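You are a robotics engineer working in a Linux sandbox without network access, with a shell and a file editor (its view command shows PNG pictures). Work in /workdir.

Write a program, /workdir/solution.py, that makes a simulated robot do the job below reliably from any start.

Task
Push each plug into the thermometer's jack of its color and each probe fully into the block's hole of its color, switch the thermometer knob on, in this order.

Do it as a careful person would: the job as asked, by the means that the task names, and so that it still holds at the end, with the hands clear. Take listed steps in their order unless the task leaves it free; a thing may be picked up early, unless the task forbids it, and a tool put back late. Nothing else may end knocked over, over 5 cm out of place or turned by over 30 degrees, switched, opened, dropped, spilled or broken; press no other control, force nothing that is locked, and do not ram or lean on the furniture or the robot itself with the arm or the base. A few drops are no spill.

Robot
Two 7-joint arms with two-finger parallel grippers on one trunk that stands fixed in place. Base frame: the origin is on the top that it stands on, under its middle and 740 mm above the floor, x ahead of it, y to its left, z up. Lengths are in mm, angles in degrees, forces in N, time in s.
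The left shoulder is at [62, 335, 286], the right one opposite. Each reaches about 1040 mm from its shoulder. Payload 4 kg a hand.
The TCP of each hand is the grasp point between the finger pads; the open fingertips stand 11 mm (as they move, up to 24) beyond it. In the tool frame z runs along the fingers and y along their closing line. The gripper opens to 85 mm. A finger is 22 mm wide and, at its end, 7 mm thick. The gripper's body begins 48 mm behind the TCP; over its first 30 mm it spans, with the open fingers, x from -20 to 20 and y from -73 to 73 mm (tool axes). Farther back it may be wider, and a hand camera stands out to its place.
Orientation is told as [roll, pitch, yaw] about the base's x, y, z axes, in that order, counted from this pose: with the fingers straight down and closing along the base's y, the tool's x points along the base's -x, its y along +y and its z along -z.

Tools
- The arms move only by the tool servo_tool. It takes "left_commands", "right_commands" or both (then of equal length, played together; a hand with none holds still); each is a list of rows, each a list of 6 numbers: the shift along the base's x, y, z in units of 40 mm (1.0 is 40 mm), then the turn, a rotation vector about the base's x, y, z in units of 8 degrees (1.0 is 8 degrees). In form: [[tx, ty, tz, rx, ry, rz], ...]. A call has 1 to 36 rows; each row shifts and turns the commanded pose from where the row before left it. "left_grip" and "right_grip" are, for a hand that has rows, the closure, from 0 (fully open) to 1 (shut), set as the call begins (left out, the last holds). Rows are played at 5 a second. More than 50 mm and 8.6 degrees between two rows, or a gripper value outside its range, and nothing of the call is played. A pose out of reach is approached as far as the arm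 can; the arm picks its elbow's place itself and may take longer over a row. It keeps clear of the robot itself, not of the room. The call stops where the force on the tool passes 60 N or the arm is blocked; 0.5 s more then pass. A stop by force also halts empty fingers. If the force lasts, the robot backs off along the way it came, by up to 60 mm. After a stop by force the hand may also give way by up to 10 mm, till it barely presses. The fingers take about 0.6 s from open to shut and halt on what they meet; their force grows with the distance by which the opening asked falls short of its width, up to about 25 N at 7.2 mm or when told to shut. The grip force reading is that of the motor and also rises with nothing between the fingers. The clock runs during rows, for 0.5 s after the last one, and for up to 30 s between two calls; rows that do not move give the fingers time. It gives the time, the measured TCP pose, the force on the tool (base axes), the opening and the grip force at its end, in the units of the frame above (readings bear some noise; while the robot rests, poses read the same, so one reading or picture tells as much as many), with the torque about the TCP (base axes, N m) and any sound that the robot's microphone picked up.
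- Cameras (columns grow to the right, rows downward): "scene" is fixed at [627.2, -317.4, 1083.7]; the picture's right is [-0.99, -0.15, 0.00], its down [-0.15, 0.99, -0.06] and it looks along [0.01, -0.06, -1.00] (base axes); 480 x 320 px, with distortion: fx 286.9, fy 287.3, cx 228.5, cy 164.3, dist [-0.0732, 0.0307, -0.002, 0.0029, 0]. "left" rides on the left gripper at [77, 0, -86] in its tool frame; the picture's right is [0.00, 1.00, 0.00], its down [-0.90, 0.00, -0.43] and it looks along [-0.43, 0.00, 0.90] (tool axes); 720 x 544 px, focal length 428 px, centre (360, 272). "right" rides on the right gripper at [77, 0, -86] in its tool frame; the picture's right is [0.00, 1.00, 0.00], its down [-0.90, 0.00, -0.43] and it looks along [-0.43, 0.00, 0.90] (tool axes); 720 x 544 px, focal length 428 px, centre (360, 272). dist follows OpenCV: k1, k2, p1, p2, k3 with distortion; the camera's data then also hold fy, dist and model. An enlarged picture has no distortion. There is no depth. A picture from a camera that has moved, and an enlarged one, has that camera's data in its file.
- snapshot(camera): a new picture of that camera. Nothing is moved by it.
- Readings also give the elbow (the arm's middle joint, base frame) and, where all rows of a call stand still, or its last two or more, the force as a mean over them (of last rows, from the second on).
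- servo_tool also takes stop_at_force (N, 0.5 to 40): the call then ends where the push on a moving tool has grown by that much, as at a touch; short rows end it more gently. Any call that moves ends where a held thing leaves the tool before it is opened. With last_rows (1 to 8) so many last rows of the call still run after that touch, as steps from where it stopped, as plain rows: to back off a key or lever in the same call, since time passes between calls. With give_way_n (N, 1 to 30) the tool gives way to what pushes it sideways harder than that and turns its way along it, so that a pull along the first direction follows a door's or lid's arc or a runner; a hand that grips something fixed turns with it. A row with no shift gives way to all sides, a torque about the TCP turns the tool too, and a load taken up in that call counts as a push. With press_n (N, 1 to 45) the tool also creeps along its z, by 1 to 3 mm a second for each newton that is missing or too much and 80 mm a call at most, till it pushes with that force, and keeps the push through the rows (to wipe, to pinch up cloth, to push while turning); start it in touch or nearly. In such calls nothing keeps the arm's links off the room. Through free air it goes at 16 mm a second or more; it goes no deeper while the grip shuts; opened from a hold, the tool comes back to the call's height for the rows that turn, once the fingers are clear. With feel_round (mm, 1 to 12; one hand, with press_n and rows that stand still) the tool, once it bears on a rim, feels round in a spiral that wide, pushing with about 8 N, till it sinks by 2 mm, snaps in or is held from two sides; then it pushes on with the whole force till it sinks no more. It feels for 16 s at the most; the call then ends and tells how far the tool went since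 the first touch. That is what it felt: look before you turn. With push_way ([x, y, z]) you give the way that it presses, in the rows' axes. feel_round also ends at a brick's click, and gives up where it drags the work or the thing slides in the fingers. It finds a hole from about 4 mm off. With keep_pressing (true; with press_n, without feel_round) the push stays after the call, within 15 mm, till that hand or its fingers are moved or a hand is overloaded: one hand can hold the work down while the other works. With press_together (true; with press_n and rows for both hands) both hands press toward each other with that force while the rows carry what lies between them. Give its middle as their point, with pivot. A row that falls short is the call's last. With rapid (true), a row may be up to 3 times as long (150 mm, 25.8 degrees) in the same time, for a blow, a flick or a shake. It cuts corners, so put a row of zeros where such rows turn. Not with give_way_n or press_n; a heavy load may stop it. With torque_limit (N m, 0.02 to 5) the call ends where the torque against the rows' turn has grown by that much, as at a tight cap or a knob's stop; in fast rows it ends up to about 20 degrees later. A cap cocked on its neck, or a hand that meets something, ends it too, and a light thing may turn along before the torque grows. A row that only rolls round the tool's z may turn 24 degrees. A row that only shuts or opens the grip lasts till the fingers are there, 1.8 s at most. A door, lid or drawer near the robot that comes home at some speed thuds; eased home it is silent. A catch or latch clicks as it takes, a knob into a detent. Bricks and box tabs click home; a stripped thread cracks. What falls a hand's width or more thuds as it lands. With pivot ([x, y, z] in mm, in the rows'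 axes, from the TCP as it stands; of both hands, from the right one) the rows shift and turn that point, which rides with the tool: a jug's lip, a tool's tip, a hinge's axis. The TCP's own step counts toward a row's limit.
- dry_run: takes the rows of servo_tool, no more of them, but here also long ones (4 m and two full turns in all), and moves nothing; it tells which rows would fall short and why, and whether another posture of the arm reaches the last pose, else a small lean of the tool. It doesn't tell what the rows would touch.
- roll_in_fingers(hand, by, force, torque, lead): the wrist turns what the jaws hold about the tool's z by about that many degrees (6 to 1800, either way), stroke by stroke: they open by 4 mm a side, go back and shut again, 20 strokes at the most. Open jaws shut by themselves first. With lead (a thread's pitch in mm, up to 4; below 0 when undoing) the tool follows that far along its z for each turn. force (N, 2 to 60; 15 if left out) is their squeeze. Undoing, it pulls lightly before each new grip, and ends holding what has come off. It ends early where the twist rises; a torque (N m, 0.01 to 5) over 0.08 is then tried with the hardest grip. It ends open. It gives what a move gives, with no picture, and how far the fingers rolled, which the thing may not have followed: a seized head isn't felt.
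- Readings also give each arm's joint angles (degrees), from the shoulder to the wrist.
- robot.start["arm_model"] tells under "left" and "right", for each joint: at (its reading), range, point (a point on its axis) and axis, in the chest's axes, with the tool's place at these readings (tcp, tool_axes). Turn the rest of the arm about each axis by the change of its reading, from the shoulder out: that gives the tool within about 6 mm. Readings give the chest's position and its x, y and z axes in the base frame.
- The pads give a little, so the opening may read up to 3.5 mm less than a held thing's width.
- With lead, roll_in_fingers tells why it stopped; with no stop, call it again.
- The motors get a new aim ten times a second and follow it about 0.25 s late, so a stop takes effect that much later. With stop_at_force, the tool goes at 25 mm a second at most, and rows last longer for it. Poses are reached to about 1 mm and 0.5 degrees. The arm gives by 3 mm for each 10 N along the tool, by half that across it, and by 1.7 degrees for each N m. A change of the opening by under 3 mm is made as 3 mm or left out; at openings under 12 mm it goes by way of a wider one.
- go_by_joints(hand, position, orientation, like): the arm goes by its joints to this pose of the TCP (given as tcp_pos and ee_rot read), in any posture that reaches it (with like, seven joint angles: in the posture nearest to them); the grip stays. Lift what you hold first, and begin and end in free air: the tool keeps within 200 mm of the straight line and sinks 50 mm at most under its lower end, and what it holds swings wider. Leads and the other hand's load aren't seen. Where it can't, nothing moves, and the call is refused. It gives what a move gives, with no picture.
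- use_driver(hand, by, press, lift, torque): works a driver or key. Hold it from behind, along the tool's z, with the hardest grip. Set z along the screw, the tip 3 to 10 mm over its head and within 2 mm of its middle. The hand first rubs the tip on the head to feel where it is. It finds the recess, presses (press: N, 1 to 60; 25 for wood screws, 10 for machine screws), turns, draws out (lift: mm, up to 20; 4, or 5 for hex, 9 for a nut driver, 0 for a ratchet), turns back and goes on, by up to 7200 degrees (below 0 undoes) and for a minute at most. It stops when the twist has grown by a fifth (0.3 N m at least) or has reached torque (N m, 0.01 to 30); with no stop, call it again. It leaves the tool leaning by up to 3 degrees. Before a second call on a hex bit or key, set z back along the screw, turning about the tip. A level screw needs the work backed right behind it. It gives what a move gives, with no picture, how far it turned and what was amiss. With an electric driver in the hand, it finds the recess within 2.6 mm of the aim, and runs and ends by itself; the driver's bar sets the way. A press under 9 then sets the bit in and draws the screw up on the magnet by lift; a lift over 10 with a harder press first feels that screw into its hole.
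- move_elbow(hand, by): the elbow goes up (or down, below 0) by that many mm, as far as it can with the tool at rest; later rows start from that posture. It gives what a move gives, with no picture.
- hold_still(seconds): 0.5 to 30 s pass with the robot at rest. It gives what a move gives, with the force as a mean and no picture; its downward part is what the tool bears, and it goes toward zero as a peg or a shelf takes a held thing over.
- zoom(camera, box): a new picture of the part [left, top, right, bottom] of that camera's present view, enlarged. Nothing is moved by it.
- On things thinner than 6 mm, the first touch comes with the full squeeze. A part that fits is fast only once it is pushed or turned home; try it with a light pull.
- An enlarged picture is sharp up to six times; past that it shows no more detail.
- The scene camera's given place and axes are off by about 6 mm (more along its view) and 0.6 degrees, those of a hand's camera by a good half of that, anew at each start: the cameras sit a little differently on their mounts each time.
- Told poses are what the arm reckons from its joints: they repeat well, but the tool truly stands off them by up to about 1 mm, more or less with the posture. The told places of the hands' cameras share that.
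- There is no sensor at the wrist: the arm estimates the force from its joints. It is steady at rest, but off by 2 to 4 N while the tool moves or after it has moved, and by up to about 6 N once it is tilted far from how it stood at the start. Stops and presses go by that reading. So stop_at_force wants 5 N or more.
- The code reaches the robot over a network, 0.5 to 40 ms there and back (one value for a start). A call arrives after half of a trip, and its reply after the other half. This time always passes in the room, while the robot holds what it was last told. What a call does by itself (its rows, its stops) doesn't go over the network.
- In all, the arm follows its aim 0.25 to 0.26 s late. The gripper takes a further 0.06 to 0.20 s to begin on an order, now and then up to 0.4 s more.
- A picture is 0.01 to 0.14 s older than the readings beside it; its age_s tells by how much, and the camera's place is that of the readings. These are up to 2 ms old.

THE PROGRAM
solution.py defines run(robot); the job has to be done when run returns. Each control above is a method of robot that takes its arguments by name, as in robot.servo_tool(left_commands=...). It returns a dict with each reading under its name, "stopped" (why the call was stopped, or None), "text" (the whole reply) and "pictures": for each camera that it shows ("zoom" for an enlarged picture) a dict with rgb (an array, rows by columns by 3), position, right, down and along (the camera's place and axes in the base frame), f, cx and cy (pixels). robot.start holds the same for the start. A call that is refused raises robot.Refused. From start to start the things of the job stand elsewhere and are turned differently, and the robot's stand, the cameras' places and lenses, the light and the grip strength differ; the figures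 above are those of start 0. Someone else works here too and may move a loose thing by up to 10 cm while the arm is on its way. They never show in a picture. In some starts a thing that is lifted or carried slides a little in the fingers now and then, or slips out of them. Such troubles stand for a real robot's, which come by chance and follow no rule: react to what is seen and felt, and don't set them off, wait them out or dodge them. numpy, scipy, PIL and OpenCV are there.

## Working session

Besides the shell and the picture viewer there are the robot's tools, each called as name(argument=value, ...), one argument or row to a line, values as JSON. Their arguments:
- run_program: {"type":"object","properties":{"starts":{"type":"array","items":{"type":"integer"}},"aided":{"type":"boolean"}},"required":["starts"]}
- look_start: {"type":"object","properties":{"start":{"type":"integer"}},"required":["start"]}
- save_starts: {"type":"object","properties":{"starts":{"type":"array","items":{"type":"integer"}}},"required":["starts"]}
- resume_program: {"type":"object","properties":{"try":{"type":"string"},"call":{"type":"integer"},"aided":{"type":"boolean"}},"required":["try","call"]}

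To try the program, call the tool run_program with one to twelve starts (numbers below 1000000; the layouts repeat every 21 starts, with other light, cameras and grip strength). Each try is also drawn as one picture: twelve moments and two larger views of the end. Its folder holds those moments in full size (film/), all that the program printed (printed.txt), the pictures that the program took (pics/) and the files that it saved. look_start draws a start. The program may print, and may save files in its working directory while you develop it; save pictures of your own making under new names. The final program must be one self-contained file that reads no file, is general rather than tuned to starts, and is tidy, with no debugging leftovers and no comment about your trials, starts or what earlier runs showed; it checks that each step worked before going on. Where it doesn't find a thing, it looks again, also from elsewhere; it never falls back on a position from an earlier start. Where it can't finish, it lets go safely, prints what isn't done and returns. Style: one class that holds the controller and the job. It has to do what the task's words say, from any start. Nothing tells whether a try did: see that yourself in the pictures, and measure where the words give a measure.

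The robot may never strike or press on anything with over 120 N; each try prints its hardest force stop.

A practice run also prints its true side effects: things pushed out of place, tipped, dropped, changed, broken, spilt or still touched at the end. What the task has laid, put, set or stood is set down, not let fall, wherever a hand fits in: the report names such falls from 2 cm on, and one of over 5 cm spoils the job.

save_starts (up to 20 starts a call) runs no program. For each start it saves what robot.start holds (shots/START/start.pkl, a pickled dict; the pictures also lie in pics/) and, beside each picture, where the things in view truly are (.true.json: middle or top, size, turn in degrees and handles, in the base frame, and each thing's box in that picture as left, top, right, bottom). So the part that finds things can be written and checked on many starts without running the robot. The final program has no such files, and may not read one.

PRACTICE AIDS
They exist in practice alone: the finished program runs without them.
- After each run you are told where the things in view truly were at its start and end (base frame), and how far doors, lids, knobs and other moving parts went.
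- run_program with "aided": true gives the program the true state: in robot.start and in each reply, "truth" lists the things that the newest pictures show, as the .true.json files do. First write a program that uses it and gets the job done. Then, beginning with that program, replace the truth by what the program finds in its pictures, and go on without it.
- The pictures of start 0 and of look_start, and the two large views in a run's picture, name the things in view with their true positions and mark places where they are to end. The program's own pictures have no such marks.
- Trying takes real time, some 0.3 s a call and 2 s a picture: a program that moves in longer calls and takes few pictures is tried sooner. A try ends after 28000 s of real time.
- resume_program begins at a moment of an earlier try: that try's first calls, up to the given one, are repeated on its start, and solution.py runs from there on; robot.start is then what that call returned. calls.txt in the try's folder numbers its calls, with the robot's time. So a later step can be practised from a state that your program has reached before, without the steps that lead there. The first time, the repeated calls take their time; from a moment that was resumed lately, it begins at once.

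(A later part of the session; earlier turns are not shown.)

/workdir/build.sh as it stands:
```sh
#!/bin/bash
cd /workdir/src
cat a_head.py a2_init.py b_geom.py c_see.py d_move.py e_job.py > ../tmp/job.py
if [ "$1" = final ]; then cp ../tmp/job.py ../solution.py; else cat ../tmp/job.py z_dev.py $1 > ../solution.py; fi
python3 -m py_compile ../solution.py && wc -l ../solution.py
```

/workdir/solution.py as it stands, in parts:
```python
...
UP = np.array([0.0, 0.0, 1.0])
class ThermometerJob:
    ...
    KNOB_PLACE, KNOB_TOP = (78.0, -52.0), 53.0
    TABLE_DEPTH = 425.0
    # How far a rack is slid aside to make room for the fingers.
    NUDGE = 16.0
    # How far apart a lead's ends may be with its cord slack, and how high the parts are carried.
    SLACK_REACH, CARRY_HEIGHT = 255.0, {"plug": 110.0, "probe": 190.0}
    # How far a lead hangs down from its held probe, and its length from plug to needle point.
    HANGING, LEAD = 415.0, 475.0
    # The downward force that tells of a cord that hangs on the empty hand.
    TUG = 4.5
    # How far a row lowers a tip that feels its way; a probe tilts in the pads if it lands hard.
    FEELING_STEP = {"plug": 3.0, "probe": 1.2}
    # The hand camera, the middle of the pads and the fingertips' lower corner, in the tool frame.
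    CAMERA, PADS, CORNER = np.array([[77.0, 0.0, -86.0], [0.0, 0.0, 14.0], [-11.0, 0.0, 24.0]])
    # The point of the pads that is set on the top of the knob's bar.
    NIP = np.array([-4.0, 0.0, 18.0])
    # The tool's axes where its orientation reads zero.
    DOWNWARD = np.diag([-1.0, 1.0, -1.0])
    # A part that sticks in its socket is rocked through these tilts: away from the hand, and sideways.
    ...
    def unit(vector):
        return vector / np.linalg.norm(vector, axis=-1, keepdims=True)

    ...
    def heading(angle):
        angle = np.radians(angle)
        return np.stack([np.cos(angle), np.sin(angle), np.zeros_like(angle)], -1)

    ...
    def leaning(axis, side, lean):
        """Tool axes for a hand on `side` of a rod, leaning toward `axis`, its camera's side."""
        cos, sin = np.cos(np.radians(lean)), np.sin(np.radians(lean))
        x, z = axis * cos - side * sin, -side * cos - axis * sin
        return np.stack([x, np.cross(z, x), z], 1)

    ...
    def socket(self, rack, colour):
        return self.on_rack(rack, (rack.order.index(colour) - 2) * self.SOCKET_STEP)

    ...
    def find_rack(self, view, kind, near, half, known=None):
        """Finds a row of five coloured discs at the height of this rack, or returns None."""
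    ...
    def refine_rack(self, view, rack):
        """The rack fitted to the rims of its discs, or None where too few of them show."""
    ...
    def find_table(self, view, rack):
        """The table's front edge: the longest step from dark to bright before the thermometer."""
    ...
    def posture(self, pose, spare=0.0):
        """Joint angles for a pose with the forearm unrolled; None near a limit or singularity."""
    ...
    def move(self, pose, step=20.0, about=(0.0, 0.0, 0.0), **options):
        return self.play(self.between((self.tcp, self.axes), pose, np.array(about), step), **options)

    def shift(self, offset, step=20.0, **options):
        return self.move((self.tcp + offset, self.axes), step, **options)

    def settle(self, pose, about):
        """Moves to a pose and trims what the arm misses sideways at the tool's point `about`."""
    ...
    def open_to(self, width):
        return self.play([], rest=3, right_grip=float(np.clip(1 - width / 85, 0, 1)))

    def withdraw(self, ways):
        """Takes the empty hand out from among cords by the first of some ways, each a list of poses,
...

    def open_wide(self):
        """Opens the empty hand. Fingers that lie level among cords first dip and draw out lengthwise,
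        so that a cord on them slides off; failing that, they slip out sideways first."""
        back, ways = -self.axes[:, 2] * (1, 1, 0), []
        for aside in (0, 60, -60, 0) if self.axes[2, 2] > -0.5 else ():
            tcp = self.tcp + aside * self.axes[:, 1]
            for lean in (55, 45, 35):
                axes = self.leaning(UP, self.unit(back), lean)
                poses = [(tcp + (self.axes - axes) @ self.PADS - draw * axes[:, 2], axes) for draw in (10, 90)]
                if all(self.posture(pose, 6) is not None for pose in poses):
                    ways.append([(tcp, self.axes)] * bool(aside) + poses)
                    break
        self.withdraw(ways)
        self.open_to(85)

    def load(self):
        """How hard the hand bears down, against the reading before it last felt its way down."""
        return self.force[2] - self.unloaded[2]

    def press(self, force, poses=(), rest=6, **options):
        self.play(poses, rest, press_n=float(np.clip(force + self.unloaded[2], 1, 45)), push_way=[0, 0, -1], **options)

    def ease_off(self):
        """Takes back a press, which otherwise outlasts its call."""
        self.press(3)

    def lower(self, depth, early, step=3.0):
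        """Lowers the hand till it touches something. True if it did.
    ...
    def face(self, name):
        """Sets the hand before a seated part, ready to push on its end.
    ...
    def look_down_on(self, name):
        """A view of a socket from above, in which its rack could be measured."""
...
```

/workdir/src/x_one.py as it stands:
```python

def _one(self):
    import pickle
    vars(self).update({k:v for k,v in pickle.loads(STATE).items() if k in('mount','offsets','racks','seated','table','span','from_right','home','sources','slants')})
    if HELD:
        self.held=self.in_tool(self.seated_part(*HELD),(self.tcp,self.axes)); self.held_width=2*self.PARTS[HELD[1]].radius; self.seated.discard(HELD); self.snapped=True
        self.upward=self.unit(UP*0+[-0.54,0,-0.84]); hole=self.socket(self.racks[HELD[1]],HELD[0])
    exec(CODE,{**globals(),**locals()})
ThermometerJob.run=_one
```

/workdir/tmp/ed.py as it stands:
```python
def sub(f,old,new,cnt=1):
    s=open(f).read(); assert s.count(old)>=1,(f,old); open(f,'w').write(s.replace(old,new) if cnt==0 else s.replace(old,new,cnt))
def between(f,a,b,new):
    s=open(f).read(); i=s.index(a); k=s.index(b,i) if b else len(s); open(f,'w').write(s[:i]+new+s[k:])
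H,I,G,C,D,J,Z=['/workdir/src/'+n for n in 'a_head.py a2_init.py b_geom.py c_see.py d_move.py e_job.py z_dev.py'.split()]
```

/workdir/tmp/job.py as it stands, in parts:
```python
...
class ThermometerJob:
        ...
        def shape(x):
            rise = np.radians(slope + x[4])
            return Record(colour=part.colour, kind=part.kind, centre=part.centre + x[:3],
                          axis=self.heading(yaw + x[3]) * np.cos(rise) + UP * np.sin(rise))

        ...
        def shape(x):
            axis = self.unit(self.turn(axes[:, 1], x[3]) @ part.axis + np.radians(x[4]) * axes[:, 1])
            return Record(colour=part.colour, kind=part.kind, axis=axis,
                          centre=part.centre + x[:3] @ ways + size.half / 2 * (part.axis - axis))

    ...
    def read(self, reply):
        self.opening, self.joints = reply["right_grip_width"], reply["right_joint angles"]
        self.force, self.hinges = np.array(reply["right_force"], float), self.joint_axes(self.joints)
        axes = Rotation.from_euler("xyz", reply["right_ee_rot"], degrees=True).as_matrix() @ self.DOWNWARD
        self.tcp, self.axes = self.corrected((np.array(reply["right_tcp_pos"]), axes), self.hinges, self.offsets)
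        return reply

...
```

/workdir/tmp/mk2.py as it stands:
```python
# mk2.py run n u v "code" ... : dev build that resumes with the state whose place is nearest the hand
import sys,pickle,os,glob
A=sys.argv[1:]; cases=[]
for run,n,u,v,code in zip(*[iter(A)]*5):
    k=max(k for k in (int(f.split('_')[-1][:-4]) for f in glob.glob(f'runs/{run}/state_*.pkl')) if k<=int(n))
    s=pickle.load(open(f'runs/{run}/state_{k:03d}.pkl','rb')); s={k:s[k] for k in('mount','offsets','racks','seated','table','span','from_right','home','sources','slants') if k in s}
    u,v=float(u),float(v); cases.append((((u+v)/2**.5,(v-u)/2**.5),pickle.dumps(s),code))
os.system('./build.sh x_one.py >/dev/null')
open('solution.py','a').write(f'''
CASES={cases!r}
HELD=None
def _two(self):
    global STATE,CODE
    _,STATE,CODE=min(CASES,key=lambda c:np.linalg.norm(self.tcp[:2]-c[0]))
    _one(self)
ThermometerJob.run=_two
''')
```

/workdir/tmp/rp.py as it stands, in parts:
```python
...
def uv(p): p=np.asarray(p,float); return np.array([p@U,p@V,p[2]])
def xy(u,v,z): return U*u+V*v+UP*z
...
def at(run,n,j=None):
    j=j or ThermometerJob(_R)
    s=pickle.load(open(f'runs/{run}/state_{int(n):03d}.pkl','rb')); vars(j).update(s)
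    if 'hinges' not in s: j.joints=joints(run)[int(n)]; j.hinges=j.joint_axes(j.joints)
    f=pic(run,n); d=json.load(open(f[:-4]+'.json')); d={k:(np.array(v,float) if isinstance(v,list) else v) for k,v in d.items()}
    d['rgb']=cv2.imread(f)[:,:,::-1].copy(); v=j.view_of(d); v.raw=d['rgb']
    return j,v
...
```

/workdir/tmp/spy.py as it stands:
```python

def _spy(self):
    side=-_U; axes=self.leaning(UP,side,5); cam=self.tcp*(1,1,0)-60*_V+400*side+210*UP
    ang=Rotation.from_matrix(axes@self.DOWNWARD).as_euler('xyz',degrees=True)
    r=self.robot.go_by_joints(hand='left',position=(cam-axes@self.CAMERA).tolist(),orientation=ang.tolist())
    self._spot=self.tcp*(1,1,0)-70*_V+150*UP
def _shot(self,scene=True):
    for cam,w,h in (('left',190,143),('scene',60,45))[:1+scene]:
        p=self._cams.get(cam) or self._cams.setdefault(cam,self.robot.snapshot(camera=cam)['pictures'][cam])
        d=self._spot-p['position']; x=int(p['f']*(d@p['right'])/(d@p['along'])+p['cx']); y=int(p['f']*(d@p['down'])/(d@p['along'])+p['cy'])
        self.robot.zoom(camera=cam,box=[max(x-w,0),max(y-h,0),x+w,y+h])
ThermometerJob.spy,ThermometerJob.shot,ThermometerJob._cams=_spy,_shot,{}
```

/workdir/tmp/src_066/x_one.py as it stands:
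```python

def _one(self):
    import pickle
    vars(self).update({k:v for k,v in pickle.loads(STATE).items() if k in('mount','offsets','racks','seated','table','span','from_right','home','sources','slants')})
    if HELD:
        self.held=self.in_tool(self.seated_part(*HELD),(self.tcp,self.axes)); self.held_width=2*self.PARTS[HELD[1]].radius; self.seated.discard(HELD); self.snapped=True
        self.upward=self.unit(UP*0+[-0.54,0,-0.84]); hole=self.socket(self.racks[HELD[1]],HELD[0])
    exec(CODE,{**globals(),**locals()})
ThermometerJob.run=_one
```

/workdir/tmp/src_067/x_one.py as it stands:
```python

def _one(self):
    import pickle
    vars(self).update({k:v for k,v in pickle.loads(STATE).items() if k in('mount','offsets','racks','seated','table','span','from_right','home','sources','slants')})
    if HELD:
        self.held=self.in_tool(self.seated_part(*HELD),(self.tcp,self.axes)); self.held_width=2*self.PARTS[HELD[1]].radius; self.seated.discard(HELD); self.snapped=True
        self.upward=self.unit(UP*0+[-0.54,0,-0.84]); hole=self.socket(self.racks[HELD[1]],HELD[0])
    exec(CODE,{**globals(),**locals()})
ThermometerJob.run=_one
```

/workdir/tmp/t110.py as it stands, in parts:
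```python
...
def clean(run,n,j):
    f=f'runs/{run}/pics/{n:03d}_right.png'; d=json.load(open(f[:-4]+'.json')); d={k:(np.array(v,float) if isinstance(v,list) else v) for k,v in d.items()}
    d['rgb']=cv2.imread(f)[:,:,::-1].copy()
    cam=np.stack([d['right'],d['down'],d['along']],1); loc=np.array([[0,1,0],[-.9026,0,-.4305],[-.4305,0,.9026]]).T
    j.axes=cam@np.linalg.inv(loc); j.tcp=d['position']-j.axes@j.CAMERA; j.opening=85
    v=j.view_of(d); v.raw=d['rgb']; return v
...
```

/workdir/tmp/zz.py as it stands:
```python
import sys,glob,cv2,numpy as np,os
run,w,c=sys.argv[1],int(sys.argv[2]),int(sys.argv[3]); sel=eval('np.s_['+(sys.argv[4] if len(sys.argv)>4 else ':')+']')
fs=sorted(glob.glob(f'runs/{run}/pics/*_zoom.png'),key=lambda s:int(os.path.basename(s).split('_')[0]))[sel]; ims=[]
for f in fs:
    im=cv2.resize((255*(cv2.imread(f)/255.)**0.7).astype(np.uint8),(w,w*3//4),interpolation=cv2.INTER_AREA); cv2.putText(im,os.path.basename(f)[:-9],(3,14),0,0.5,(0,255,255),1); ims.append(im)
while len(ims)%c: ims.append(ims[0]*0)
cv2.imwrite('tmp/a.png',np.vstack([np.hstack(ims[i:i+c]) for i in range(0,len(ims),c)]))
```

resume_program(
  try="058_start256",
  call=597,
)

```text
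start 256: the program ran to its end; ended at 992 s after 21 calls; force stops 0; side effects: th blue lead is still touched; picture: runs/063_start256/film.png
truly, at the start (base frame, mm): red lead middle [862.0, -489.0, 2.0]; red plug middle [794.0, -596.0, 6.0], turned -42.0 degrees; red probe middle [738.0, -591.0, 7.0], turned -42.0 degrees; yellow lead middle [809.0, -405.0, 2.0]; yellow plug middle [752.0, -518.0, 6.0], turned -36.0 degrees; yellow probe middle [698.0, -520.0, 7.0], turned -36.0 degrees; green lead middle [485.0, -105.0, 2.0]; green plug middle [436.0, -222.0, 6.0], turned -32.0 degrees; green probe middle [382.0, -227.0, 7.0], turned -32.0 degrees; blue lead middle [956.0, -502.0, 2.0]; blue plug middle [898.0, -614.0, 6.0], turned -37.0 degrees; blue probe middle [843.0, -615.0, 7.0], turned -37.0 degrees; purple lead middle [530.0, -179.0, 2.0]; purple plug middle [484.0, -297.0, 6.0], turned -31.0 degrees; purple probe middle [429.0, -304.0, 7.0], turned -31.0 degrees; thermometer knob middle [654.0, -453.0, 43.0], turned to 0.0 degrees (shut 0.0, open 90.0)
truly, at the end (base frame, mm): red lead middle [517.0, -349.0, 40.0]; red plug middle [575.0, -302.0, 46.0], turned -61.0 degrees; red probe middle [417.0, -371.0, 7.0], turned 66.0 degrees; yellow lead middle [572.0, -305.0, 79.0]; yellow plug middle [605.0, -332.0, 46.0], turned -50.0 degrees; yellow probe middle [401.0, -326.0, 6.0], turned 93.0 degrees; green lead middle [649.0, -255.0, 95.0]; green plug middle [634.0, -362.0, 46.0], turned -51.0 degrees; green probe middle [706.0, -264.0, 70.0], turned -122.0 degrees; blue lead middle [683.0, -388.0, 110.0]; blue plug middle [664.0, -392.0, 46.0], turned -96.0 degrees; blue probe middle [736.0, -293.0, 70.0], turned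 6.0 degrees; purple lead middle [680.0, -341.0, 103.0]; purple plug middle [694.0, -421.0, 46.0], turned -48.0 degrees; purple probe middle [766.0, -322.0, 70.0], turned -90.0 degrees; thermometer knob middle [653.0, -454.0, 43.0], turned to 0.0 degrees (shut 0.0, open 90.0)
truly, parts that move: thermometer knob turns from 0 (shut) to 90 (open) degrees: 0 at the start, 0 to 0 on the way, 0 at the end
real 43 s
```

```bash
cd /workdir; for r in 061 062 063; do python3 tmp/zz.py ${r}_start256 380 4; cp tmp/a.png tmp/z$r.png; grep -v zoom runs/${r}_start256/log.txt | tail -3 | cut -c1-130; done; python3 -c "
import cv2,numpy as np
cv2.imwrite('tmp/a.png',np.vstack([cv2.imread(f'tmp/z{r}.png') for r in ('061','062','063')]))"
```

```text
    #15 t=988 servo command=2 [739.2 254.6 186.3] q [-47  65 -32  85 -67  58 140] F [-0.6 -0.  -2.2] w 26.9 
    #17 t=989 servo command=2 [739.4 254.4 220.9] q [-47  61 -32  85 -67  58 136] F [-1.3  0.6 -2. ] w 26.9 
    #19 t=990 servo command=2 [739.1 254.3 256.1] q [-48  57 -33  85 -67  59 133] F [-0.6 -0.4 -1.2] w 26.9 
    #16 t=990 servo command=6 [738.6 253.5 176.7] q [-45  64 -28  86 -72  60 103] F [-1.1 -0.7 -2.9] w 27.2 
    #18 t=993 servo command=11 [739.9 254.1 177.9] q [-53  70 -44  84 -56  49 175] F [-2.   0.4 -1.2] w 27.5 
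    #20 t=995 servo command=6 [738.3 255.5 177.4] q [-50  68 -38  85 -63  53 138] F [ 0.6 -0.3 -1.2] w 27.5 
    #16 t=990 servo command=3 [787.7 263.3 176.1] q [-44  70 -30  72 -64  62 133] F [-1.8 -0.1 -0.8] w 27.5 
    #18 t=991 servo command=5 [690.8 243.8 177.1] q [-50  64 -35  96 -71  53 149] F [ 0.2 -0.2 -3.3] w 27.5 
    #20 t=992 servo command=3 [738.6 254.8 175.2] q [-47  67 -32  84 -67  57 141] F [-1.3 -0.2 -1.1] w 27.5 
```

View /workdir/tmp/a.png

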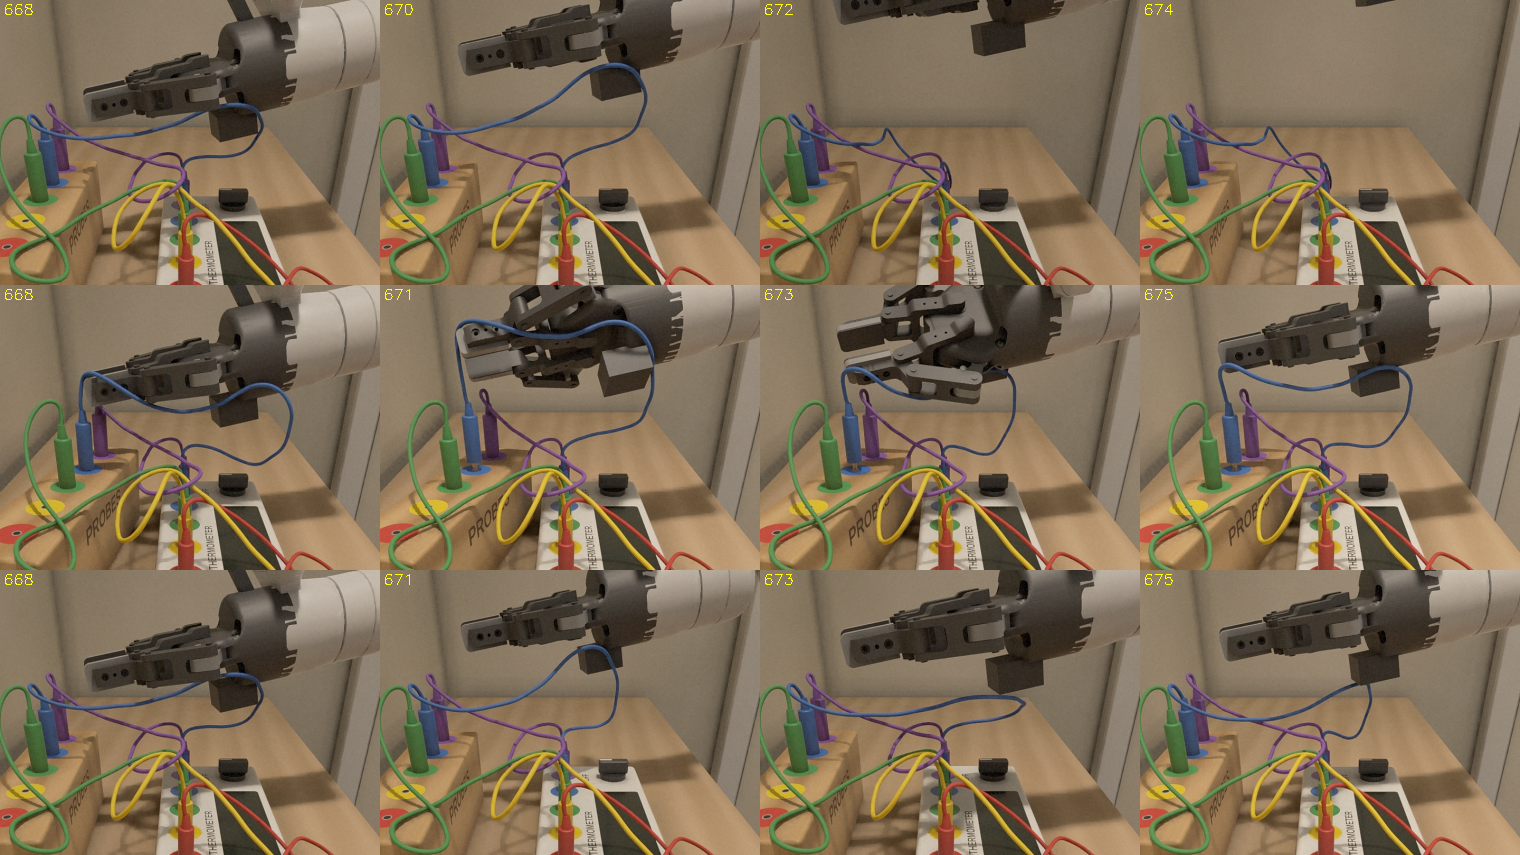

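```bash
cd /workdir; grep -v zoom runs/062_start256/log.txt | cut -c1-130 | head -18; python3 - <<'E'
import cv2,numpy as np,glob
r='runs/062_start256/pics/'
g=lambda f:(255*(cv2.imread(f)/255.)**0.65).astype(np.uint8)
print(glob.glob(r+'*.png'))
ims=[]
for n in (668,671,673,675):
    im=g(r+f'{n}_zoom.png'); h,w=im.shape[:2]; ims.append(cv2.resize(im[:int(h*.6),int(w*.1):int(w*.75)],(700,485),interpolation=cv2.INTER_CUBIC))
cv2.imwrite('tmp/a.png',np.vstack([np.hstack(ims[:2]),np.hstack(ims[2:])]))
E
```

```text
    #1 t=972 go_by hand=left positio=[440.26527083767655, -162.61808458006223, 125.79761437063699] orienta=[0.0, 85.0, 135.0] [747
> push_on_end ((blue,probe),9)
    #2 t=973 servo command=3 grip=0.68 [747.4 256.3 141.5] q [-34  61 -18  71 -51  63 120] F [-2.1  1.1 -1. ] w 27.2 
    #3 t=975 servo command=7 [739.1 252.9 155.9] q [-47  68 -31  84 -68  58 143] F [-0.4 -0.1 -1. ] w 27.2 
    #4 snapshot right
< standing_out 1.00
    #5 t=977 servo command=1 grip=0.88 [737.2 263.6 142.1] q [-46  70 -31  83 -68  57 144] F [-1.2 -0.4 -0.9] w 10.4 
    #6 t=978 servo command=3 [731.1 297.5 142.6] q [-43  71 -33  83 -70  54 144] F [-1.8 -1.  -0.5] w 10.4 
    #7 t=980 servo command=7 stop_at=6 [731.1 297.6 134.8] q [-42  72 -32  82 -70  54 145] F [-0.8  0.2  1.4] w 10.4 stopped in ro
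    #8 t=982 servo command=12 press_n=8.5 push_wa=[0, 0, -1] [731.3 297.7 134.4] q [-43  72 -33  82 -70  54 145] F [-1.5 -1.4  7.6
    #9 t=984 servo command=6 press_n=2.5 push_wa=[0, 0, -1] [731.1 297.7 134.7] q [-42  72 -33  82 -70  54 145] F [-1.1 -0.3  4. ]
    #10 t=986 servo command=3 grip=0.68 [731.6 297.7 133.6] q [-42  72 -32  82 -70  53 145] F [ 0.7  0.5 -0.3] w 27.2 
    #11 t=986 servo command=1 [730.9 296.9 141.9] q [-43  71 -33  83 -70  53 145] F [ 1.9 -0.4 -5.9] w 27.2 
    #12 t=987 servo command=3 [738.9 253.6 151.3] q [-47  69 -32  85 -68  57 144] F [-1.2  2.3 -5.5] w 27.2 
< push_on_end 0.48
    #13 snapshot left
    #15 t=988 servo command=2 [738.6 254.3 177.3] q [-47  66 -32  85 -68  57 141] F [-0.6 -0.1 -4.5] w 27.5 
    #16 t=990 servo command=6 [738.6 253.5 176.7] q [-45  64 -28  86 -72  60 103] F [-1.1 -0.7 -2.9] w 27.2 
['runs/062_start256/pics/667_left.png', 'runs/062_start256/pics/671_zoom.png', 'runs/062_start256/pics/668_zoom.png', 'runs/062_start256/pics/673_zoom.png', 'runs/062_start256/pics/675_zoom.png', 'runs/062_start256/pics/658_right.png']
```

View /workdir/tmp/a.png

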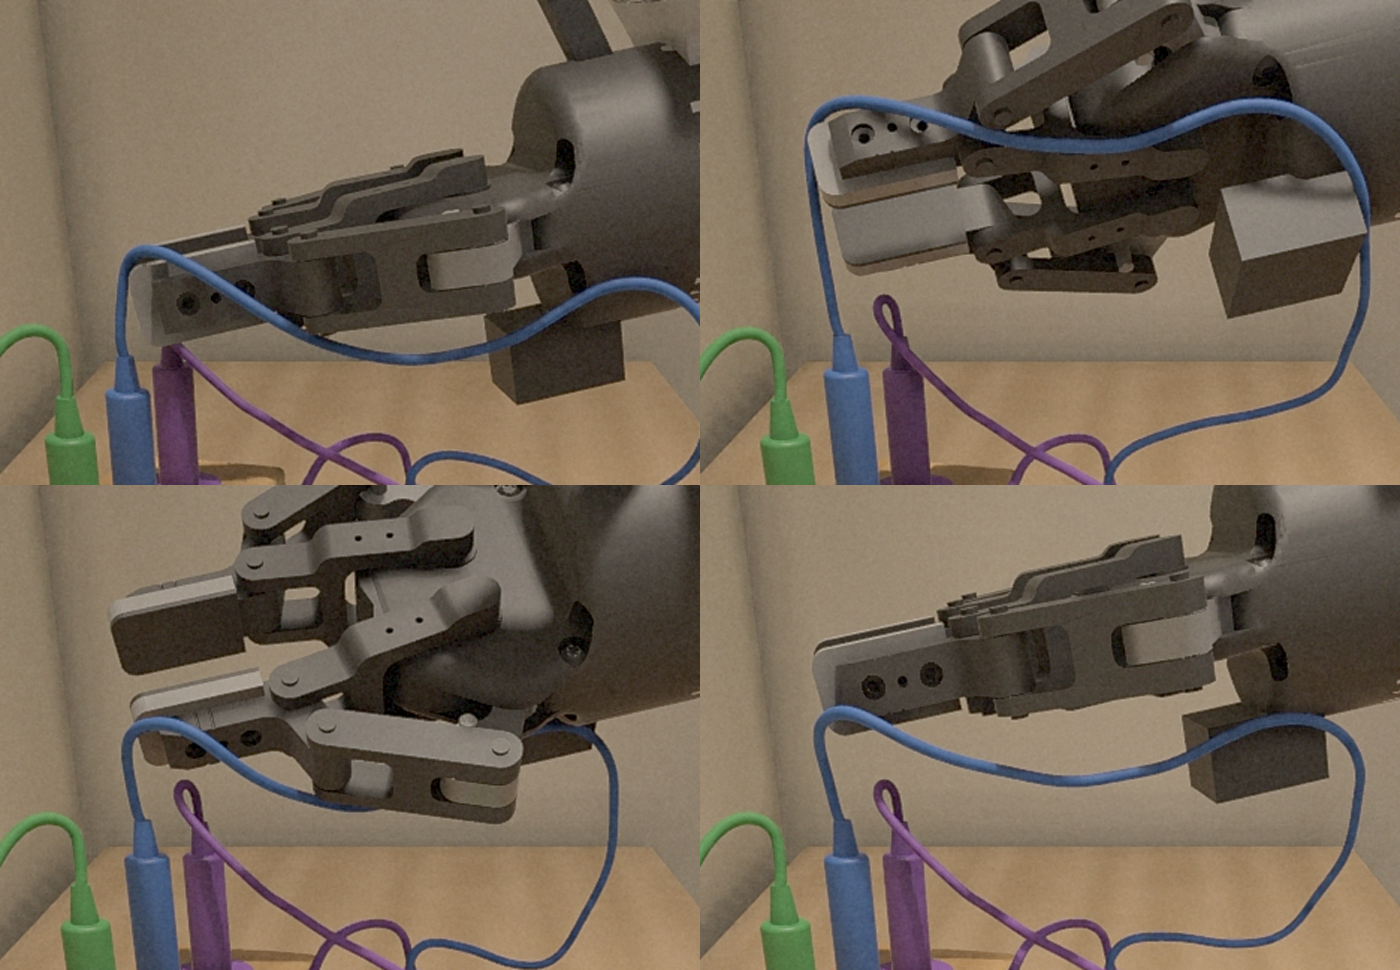

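```bash
cd /workdir; cat > tmp/t111.py <<'E'
import glob,re,numpy as np
rows=[]
for f in sorted(glob.glob('runs/0[45]*/log.txt')):
    L=open(f).read().split('\n'); ctx=''
    C=[]
    for l in L:
        if l.startswith('> '): ctx=l[2:40]
        m=re.match(r' +#(\d+) t=\d+ servo (.*?)\[([^]]*)\] q .*F \[([^]]*)\] w ([\d.]+)',l.replace('push_wa=[0, 0, -1]',''))
        if m: C.append((int(m[1]),m[2],np.array(m[3].split(),float),np.array(m[4].split(),float),ctx))
    for i in range(1,len(C)-6):
        a,b,c=C[i:i+3]
        if 'grip=0.68' in a[1] and b[1].strip()=='command=1' and 7<b[2][2]-a[2][2]<12 and 'press' in C[i-1][1]:
            rows.append((f[5:-8],a[0],a[4],a[3][2],b[3][2],c[3][2],[round(x[3][2],1) for x in C[i+3:i+7]]))
R=np.array([r[3:6] for r in rows]); print(len(rows))
for k in('push','seat','brush'):
  for kind in ('plug','probe'):
    s=np.array([k in r[2] and kind in r[2] for r in rows])
    if s.any(): print(k,kind,s.sum(),np.percentile(R[s,1],[0,1,5,50,95]).round(1),np.percentile(R[s,1]-R[s,0],[0,1,5,50,95]).round(1),np.percentile(R[s,2],[0,1,5,50]).round(1))
for r in rows:
    if r[4]<-4.2 or r[5]<-3.8: print(*r)
E
python3 tmp/t111.py | cut -c1-150 | head -70
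```

```text
1399
push plug 333 [-6.9 -5.9 -3.1 -0.7  2.6] [-5.  -4.6 -3.5 -1.4  0.2] [-6.3 -5.8 -2.9 -0.1]
push probe 387 [-6.8 -4.5 -3.4 -0.7  2.7] [-6.1 -4.4 -3.6 -1.5  0.2] [-7.  -3.8 -2.7  0. ]
042_start100 670 push_on_end ((blue,probe),9) -2.1 -4.5 -1.0 [np.float64(-1.0), np.float64(-0.5), np.float64(-0.6), np.float64(1.0)]
042_start100 872 push_on_end ((purple,probe),9) -1.9 -4.4 -2.0 [np.float64(-1.9), np.float64(-1.6), np.float64(-1.4), np.float64(-1.5)]
042_start101 533 go_home () 0.9 -4.4 -0.5 [np.float64(-0.6), np.float64(-0.0), np.float64(-0.5), np.float64(-0.3)]
042_start115 619 push_on_end ((blue,probe),9) -1.9 -4.7 -2.0 [np.float64(-2.0), np.float64(-2.1), np.float64(-1.6), np.float64(-1.5)]
044_start126 526 push_on_end ((purple,probe),9) -1.1 -4.5 -3.6 [np.float64(-3.4), np.float64(-2.9), np.float64(-3.0), np.float64(-2.2)]
044_start126 810 brush ([806.2 293.8  80. ],[ 0.4 -0.9  -1.2 -3.0 -4.3 [np.float64(-3.9), np.float64(-2.6), np.float64(-2.0), np.float64(-1.8)]
044_start130 271 push_on_end ((red,plug),9) 0.3 -4.4 -1.0 [np.float64(-1.6), np.float64(-1.2), np.float64(-3.1), np.float64(0.9)]
050_start206 108 push_on_end ((purple,plug),9) -3.2 -6.9 -6.2 [np.float64(-1.6), np.float64(-2.2), np.float64(0.6), np.float64(0.6)]
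050_start206 149 seat () -2.9 -5.6 -5.1 [np.float64(-5.1), np.float64(-6.8), np.float64(-4.3), np.float64(-4.6)]
050_start206 243 push_on_end ((yellow,plug),9) -4.7 -6.5 -5.6 [np.float64(-3.7), np.float64(-2.8), np.float64(-3.2), np.float64(-0.8)]
050_start206 306 seat () -2.8 -6.6 -5.2 [np.float64(-5.7), np.float64(-5.9), np.float64(-6.1), np.float64(-5.7)]
050_start206 317 push_on_end ((red,plug),9) -3.5 -6.4 -6.1 [np.float64(-3.9), np.float64(-2.7), np.float64(-5.2), np.float64(-1.7)]
050_start206 419 seat () -3.5 -4.2 -4.5 [np.float64(-4.5), np.float64(-5.3), np.float64(-4.3), np.float64(-5.2)]
050_start206 430 push_on_end ((blue,plug),9) -3.7 -6.7 -6.3 [np.float64(-4.5), np.float64(-4.6), np.float64(-4.2), np.float64(-1.8)]
050_start206 496 seat () -2.7 -5.2 -4.7 [np.float64(-4.7), np.float64(-6.6), np.float64(-5.6), np.float64(-6.4)]
050_start206 549 seat () -1.8 -4.7 -3.5 [np.float64(-3.3), np.float64(-6.0), np.float64(-6.0), np.float64(-6.1)]
050_start206 722 push_on_end ((yellow,probe),9) -3.3 -6.8 -7.0 [np.float64(-2.6), np.float64(-2.8), np.float64(0.8), np.float64(0.8)]
050_start209 56 seat () -2.5 -3.4 -4.1 [np.float64(-2.9), np.float64(-3.6), np.float64(-3.3), np.float64(-4.4)]
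050_start209 67 push_on_end ((purple,plug),9) -1.4 -3.4 -5.4 [np.float64(-2.2), np.float64(-2.1), np.float64(-3.5), np.float64(-1.7)]
050_start209 199 push_on_end ((yellow,plug),9) -3.0 -3.9 -4.7 [np.float64(-2.8), np.float64(-2.9), np.float64(-4.4), np.float64(-1.9)]
050_start209 386 seat () -3.3 -5.2 -5.1 [np.float64(-5.1), np.float64(-4.2), np.float64(-4.1), np.float64(-3.8)]
050_start209 397 push_on_end ((blue,plug),9) -4.0 -4.2 -5.9 [np.float64(-3.8), np.float64(-4.3), np.float64(-5.0), np.float64(-1.9)]
050_start215 82 push_on_end ((purple,plug),9) -1.2 -4.6 -3.8 [np.float64(-2.3), np.float64(-2.2), np.float64(-1.2), np.float64(-1.2)]
050_start215 310 push_on_end ((red,plug),9) -1.7 -4.5 -2.4 [np.float64(-2.6), np.float64(-2.3), np.float64(-1.1), np.float64(-0.3)]
050_start215 422 push_on_end ((blue,plug),9) -0.8 -4.9 -0.5 [np.float64(-1.1), np.float64(-0.9), np.float64(-0.9), np.float64(-1.2)]
050_start215 834 push_on_end ((red,probe),9) -1.2 -5.1 -3.2 [np.float64(-0.3), np.float64(-0.3), np.float64(-0.1), np.float64(-0.1)]
055_start230 583 push_on_end ((blue,probe),9) -0.6 -4.5 -1.4 [np.float64(0.9), np.float64(1.3), np.float64(0.7), np.float64(0.7)]
055_start235 591 push_on_end ((blue,probe),9) -0.8 -6.0 -5.2 [np.float64(-0.1), np.float64(0.2), np.float64(-0.8), np.float64(-0.9)]
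058_start257 86 push_on_end ((purple,plug),9) -1.3 -2.5 -4.0 [np.float64(-1.0), np.float64(-2.2), np.float64(-0.8), np.float64(-1.4)]
058_start257 437 push_on_end ((blue,plug),9) -0.1 -3.0 -4.0 [np.float64(-1.0), np.float64(-1.1), np.float64(-1.4), np.float64(-1.8)]
058_start261 117 seat () -0.4 -4.5 -1.7 [np.float64(-1.8), np.float64(-3.7), np.float64(-0.9), np.float64(-2.3)]
058_start261 490 push_on_end ((green,probe),9) -2.4 -3.9 -5.1 [np.float64(-3.6), np.float64(-4.9), np.float64(-4.2), np.float64(-2.3)]
```

```bash
cd /workdir; cat >> tmp/spy.py <<'E'
def _push(self,name,swing,deep,side,wide,rise,lean=10):
    size=self.PARTS[name[1]]; end=self.socket(self.racks[name[1]],name[0])+size.felt*UP
    back=self.heading(self.racks[name[1]].yaw-90+swing); axes=self.leaning(UP,back,lean)
    self.move((end+40*back+22*UP-axes@self.CORNER,axes))
    tcp=end+8*UP-deep*back+side*axes[:,1]-axes@self.CORNER
    self.move((tcp+35*back,axes),right_grip=1-(1.3*size.radius+1.4)/85)
    self.settle((tcp,axes),self.CORNER)
    self.lower(18,2); self.press(9,rest=6); self.ease_off()
    self.open_to(wide); f0=self.force[2]; self.shift(rise*UP); f1=self.force[2]; self.shift(-45*self.axes[:,2]); f2=self.force[2]
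    print(swing,round(deep,1),round(side,1),wide,rise,'F',f0,f1,f2)
    return f2-f0<-3.3
ThermometerJob.push=_push
E
cat > tmp/mk4.sh <<'E'
#!/bin/bash
cd /workdir; export PYTHONPATH=$PYTHONPATH:tmp
python3 tmp/mk2.py 058_start256 600 739 254 "self.spy(); N=('blue','probe'); self.face(N); S=lambda s=self:s.shot(False); rg=np.random.default_rng($2)
$1" && cat tmp/spy.py >> solution.py && python3 -m py_compile solution.py
E
chmod +x tmp/mk4.sh; tmp/mk4.sh "for i in range(14):
    if self.push(N,10,rg.uniform(4,8),rg.uniform(-0.7,0.7),27,10):
        S()
        for k in range(3): self.shift(25*UP); print(self.force); S()
        break
else: S()" 1
```

```text
(no output)
```

resume_program(
  try="058_start256",
  call=597,
)

```text
start 256: the program ran to its end; ended at 1136 s after 133 calls; force stops 0; side effects: th blue lead is still touched; picture: runs/064_start256/film.png
truly, at the start (base frame, mm): red lead middle [862.0, -489.0, 2.0]; red plug middle [794.0, -596.0, 6.0], turned -42.0 degrees; red probe middle [738.0, -591.0, 7.0], turned -42.0 degrees; yellow lead middle [809.0, -405.0, 2.0]; yellow plug middle [752.0, -518.0, 6.0], turned -36.0 degrees; yellow probe middle [698.0, -520.0, 7.0], turned -36.0 degrees; green lead middle [485.0, -105.0, 2.0]; green plug middle [436.0, -222.0, 6.0], turned -32.0 degrees; green probe middle [382.0, -227.0, 7.0], turned -32.0 degrees; blue lead middle [956.0, -502.0, 2.0]; blue plug middle [898.0, -614.0, 6.0], turned -37.0 degrees; blue probe middle [843.0, -615.0, 7.0], turned -37.0 degrees; purple lead middle [530.0, -179.0, 2.0]; purple plug middle [484.0, -297.0, 6.0], turned -31.0 degrees; purple probe middle [429.0, -304.0, 7.0], turned -31.0 degrees; thermometer knob middle [654.0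, -453.0, 43.0], turned to 0.0 degrees (shut 0.0, open 90.0)
truly, at the end (base frame, mm): red lead middle [517.0, -349.0, 40.0]; red plug middle [575.0, -302.0, 46.0], turned -61.0 degrees; red probe middle [417.0, -371.0, 7.0], turned 66.0 degrees; yellow lead middle [572.0, -304.0, 79.0]; yellow plug middle [605.0, -332.0, 46.0], turned -50.0 degrees; yellow probe middle [401.0, -326.0, 6.0], turned 93.0 degrees; green lead middle [649.0, -255.0, 95.0]; green plug middle [634.0, -362.0, 46.0], turned -51.0 degrees; green probe middle [706.0, -264.0, 70.0], turned -122.0 degrees; blue lead middle [663.0, -382.0, 121.0]; blue plug middle [664.0, -392.0, 46.0], turned -96.0 degrees; blue probe middle [736.0, -293.0, 70.0], turned 5.0 degrees; purple lead middle [679.0, -339.0, 104.0]; purple plug middle [694.0, -421.0, 46.0], turned -47.0 degrees; purple probe middle [766.0, -322.0, 70.0], turned -90.0 degrees; thermometer knob middle [653.0, -454.0, 43.0], turned to 0.0 degrees (shut 0.0, open 90.0)
truly, parts that move: thermometer knob turns from 0 (shut) to 90 (open) degrees: 0 at the start, 0 to 0 on the way, 0 at the end
10 6.0 0.6 27 10 F -0.3 -0.6 -0.5
10 4.6 0.6 27 10 F -0.5 -2.0 -1.0
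10 5.2 -0.1 27 10 F 0.1 -0.9 -0.3
10 7.3 -0.1 27 10 F 0.8 -1.7 -0.6
10 6.2 -0.7 27 10 F -0.4 -1.9 0.4
10 7.0 0.1 27 10 F 0.0 -2.3 -1.7
10 5.3 0.4 27 10 F -0.3 -2.0 -0.8
10 5.2 -0.1 27 10 F 1.0 -1.1 -0.5
10 4.5 -0.1 27 10 F 0.8 -0.3 -0.5
10 4.8 -0.3 27 10 F -0.8 -2.1 -1.1
10 7.0 -0.3 27 10 F -0.9 -2.4 -1.2
10 5.9 0.7 27 10 F 0.5 -0.3 -0.8
10 7.8 0.3 27 10 F -0.1 -2.3 -0.9
10 6.2 -0.3 27 10 F -0.4 -0.9 -1.9
real 226 s
```

```bash
cd /workdir; python3 tmp/zz.py 064_start256 380 4
```

```text
(no output)
```

View /workdir/tmp/a.png

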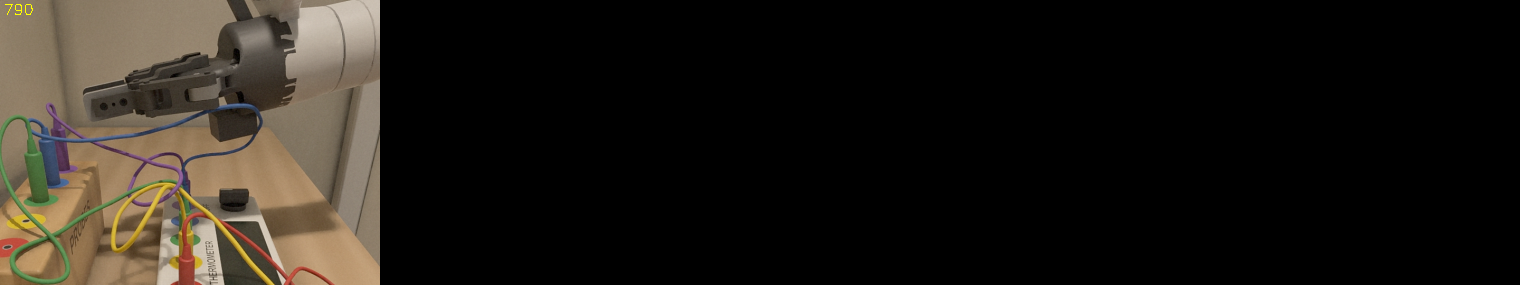

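```bash
cd /workdir; export PYTHONPATH=$PYTHONPATH:tmp; cat > tmp/e68.py <<'E'
from ed import *
between(D,'    def open_wide(self):','    def load(self):','''    def open_wide(self):
        """Opens the empty hand. Fingers that lie level among cords first dip and draw out lengthwise,
        so that a cord on them slides off; failing that, they slip out sideways first. A seated probe's
        cord may ride on the box under the hand, which sheds it only by rising while it is level."""
        back, ways = -self.axes[:, 2] * (1, 1, 0), []
        shed = self.SHEDDING * any(kind == "probe" for _, kind in self.seated)
        for aside, rise in ((0, shed), (60, 0), (-60, 0), (0, 0)) if self.axes[2, 2] > -0.5 else ():
            tcp = self.tcp + aside * self.axes[:, 1]
            for lean in (55, 45, 35):
                axes = self.leaning(UP, self.unit(back), lean)
                poses = [(tcp + (self.axes - axes) @ self.PADS - draw * axes[:, 2], axes) for draw in (10, 90)]
                if all(self.posture(pose, 6) is not None for pose in poses):
                    ways.append([(tcp + rise * UP, self.axes)] * bool(aside or rise) + poses)
                    break
        self.withdraw(ways)
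        self.open_to(85)

''')
sub(H,'''    # The downward force that tells of a cord that hangs on the empty hand.
    TUG = 4.5
''','''    # The downward force that tells of a cord that hangs on the empty hand, and the rise that sheds one.
    TUG, SHEDDING = 4.5, 75.0
''')
E
python3 tmp/e68.py; ./build.sh final; cat > tmp/t112.py <<'E'
from t110 import *
import os
j=ThermometerJob(R); j0,_=at('058_start256',600); j.racks=dict(j0.racks); v=clean('059_start262',1242,j)
for k in j.racks: j.racks[k]=j.find_rack(v,k,xy(720,220,0),320); j.racks[k]=j.refine_rack(v,j.racks[k]) or j.racks[k]
j.table=j.find_table(v,j.racks['plug']); print([(uv(r.centre),r.yaw+45) for r in j.racks.values()],j.table.yaw)
os.makedirs('runs/s262',exist_ok=True)
pickle.dump(dict(racks=j.racks,table=j.table,seated={(c,'plug') for c in j.COLOURS}|{(c,'probe') for c in('green','purple','blue')},slants={}),open('runs/s262/state_001.pkl','wb'))
E
python3 tmp/t112.py; cat > tmp/mk5.sh <<'E'
#!/bin/bash
cd /workdir; export PYTHONPATH=$PYTHONPATH:tmp
python3 tmp/mk2.py s262 1 739 254 "print(self.force,self.opening); self.shift(10*UP); print(self.force); self.shift(-45*self.axes[:,2]); print(self.force); self.spy(); S=lambda s=self:s.shot(False); S()
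p0=self.play
def pl(*a,p0=p0,S=S,**k): r=p0(*a,**k); S(); return r
self.play=pl
$1
self.look_down_on(('yellow','probe'))" && cat tmp/spy.py >> solution.py && python3 -m py_compile solution.py
E
chmod +x tmp/mk5.sh; tmp/mk5.sh "self.SHEDDING=0"
```

```text
2012 ../solution.py
[(array([699.2, 181. ,  34. ]), np.float64(-0.37796591901885535)), (array([697.9, 302.2,  80. ]), np.float64(4.937184846824913))] -44.877965919018855
```

resume_program(
  try="059_start262",
  call=1218,
)

```text
start 262: the program ran to its end; ended at 2219 s after 27 calls; force stops 0; side effects: th block tipped; picture: runs/065_start262/film.png
truly, at the start (base frame, mm): red lead middle [841.0, -501.0, 2.0]; red plug middle [776.0, -610.0, 6.0], turned -41.0 degrees; red probe middle [721.0, -607.0, 7.0], turned -41.0 degrees; yellow lead middle [821.0, -390.0, 2.0]; yellow plug middle [767.0, -504.0, 6.0], turned -35.0 degrees; yellow probe middle [712.0, -507.0, 7.0], turned -35.0 degrees; green lead middle [525.0, -117.0, 2.0]; green plug middle [454.0, -221.0, 6.0], turned -44.0 degrees; green probe middle [399.0, -216.0, 7.0], turned -44.0 degrees; blue lead middle [964.0, -551.0, 2.0]; blue plug middle [881.0, -648.0, 6.0], turned -50.0 degrees; blue probe middle [827.0, -636.0, 7.0], turned -50.0 degrees; purple lead middle [542.0, -191.0, 2.0]; purple plug middle [481.0, -302.0, 6.0], turned -38.0 degrees; purple probe middle [427.0, -303.0, 7.0], turned -38.0 degrees; thermometer knob middle [652.0, -444.0, 43.0], turned to 0.0 degrees (shut 0.0, open 90.0)
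truly, at the end (base frame, mm): red lead middle [568.0, -426.0, 46.0]; red plug middle [571.0, -345.0, 46.0], turned 93.0 degrees; red probe middle [409.0, -348.0, 7.0], turned 58.0 degrees; yellow lead middle [556.0, -319.0, 35.0]; yellow plug middle [594.0, -379.0, 46.0], turned -78.0 degrees; yellow probe middle [412.0, -283.0, 6.0], turned 53.0 degrees; green lead middle [619.0, -349.0, 70.0]; green plug middle [617.0, -415.0, 46.0], turned -59.0 degrees; green probe middle [647.0, -351.0, 37.0], turned -51.0 degrees; blue lead middle [587.0, -492.0, 46.0]; blue plug middle [641.0, -449.0, 46.0], turned -61.0 degrees; blue probe middle [678.0, -379.0, 37.0], turned 132.0 degrees; purple lead middle [644.0, -424.0, 39.0]; purple plug middle [664.0, -484.0, 46.0], turned -151.0 degrees; purple probe middle [709.0, -407.0, 37.0], turned -31.0 degrees; thermometer knob middle [618.0, -508.0, 43.0], turned to 0.0 degrees (shut 0.0, open 90.0)
truly, parts that move: thermometer knob turns from 0 (shut) to 90 (open) degrees: 0 at the start, 0 to 0 on the way, 0 at the end
[ 0.1  0.1 -2.5] 27.6
[ 1.6 -0.4 -6.7]
[ 0.1  1.6 -6.3]
ENDED Setback('its socket is not to be seen')
real 46 s
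```

```bash
cd /workdir; grep -v zoom runs/065_start262/log.txt | cut -c1-130 | head -30; python3 tmp/zz.py 065_start262 380 4 :12
```

```text
    #1 t=2190 servo command=1 [748.  290.6 142. ] q [-49  79 -48  74 -46  50 128] F [ 1.4  0.8 -6.7] w 27.6 
    #2 t=2191 servo command=3 [759.1 247.1 149.7] q [-53  77 -47  75 -44  54 128] F [-1.1  1.2 -6.3] w 27.6 
    #3 t=2201 go_by hand=left positio=[442.0652708376765, -177.51808458006226, 125.79761437063699] orienta=[0.0, 85.0, 135.0] [759
    #4 snapshot left
    #6 t=2202 servo command=4 [759.6 246.9 162.2] q [-39  56 -30  74 -32  51 102] F [-1.5  2.3 -2.4] w 27.6 
    #8 t=2204 servo command=4 [761.2 237.8 181.6] q [-29  49 -20  69 -23  57  88] F [-0.5  2.1 -2.4] w 27.6 
    #10 t=2205 servo command=4 [766.8 217.5 208.5] q [-31  46 -20  68 -23  61  88] F [-0.4  3.5 -9.6] w 27.1 
    #12 t=2206 servo command=3 [770.6 202.8 233.1] q [-33  45 -20  67 -23  64  87] F [-1.   3.5 -8.8] w 27.1 
    #14 t=2208 servo command=3 grip=0.0 [771.  202.5 233.2] q [-33  45 -20  67 -23  64  87] F [-0.9  2.5 -4.2] w 85.2 
    #16 t=2210 servo command=7 [655.8 246.8 218.1] q [-6 34 -7 78 -9 58 50] F [1.6 3.7 0.3] w 85.2 
    #18 snapshot right
    #19 t=2213 servo command=9 [601.6 233.8 264.8] q [ 16  17  10 101  -4  37   1] F [ 0.3  1.7 -1.1] w 85.2 
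    #21 snapshot right
    #22 t=2216 servo command=14 [711.  233.6 264. ] q [-23  48 -26  51  -6  84  91] F [ 0.8  0.9 -0.9] w 85.2 
    #24 snapshot right
    #25 t=2219 servo command=9 [655.8 193.3 383.7] q [-25  21 -20  73 -14  71  55] F [-0.   2.  -2.8] w 85.2 
    #27 snapshot right
Traceback (most recent call last):
  File "solution.py", line 2079, in run
    try: ThermometerJob(_Robot(robot)).run()
         ~~~~~~~~~~~~~~~~~~~~~~~~~~~~~~~~~^^
  File "solution.py", line 2097, in _two
    _one(self)
    ~~~~^^^^^^
  File "solution.py", line 2089, in _one
    exec(CODE,{**globals(),**locals()})
    ~~~~^^^^^^^^^^^^^^^^^^^^^^^^^^^^^^^
  File "<string>", line 6, in <module>
  File "solution.py", line 1797, in look_down_on
    raise self.Setback("its socket is not to be seen")
```

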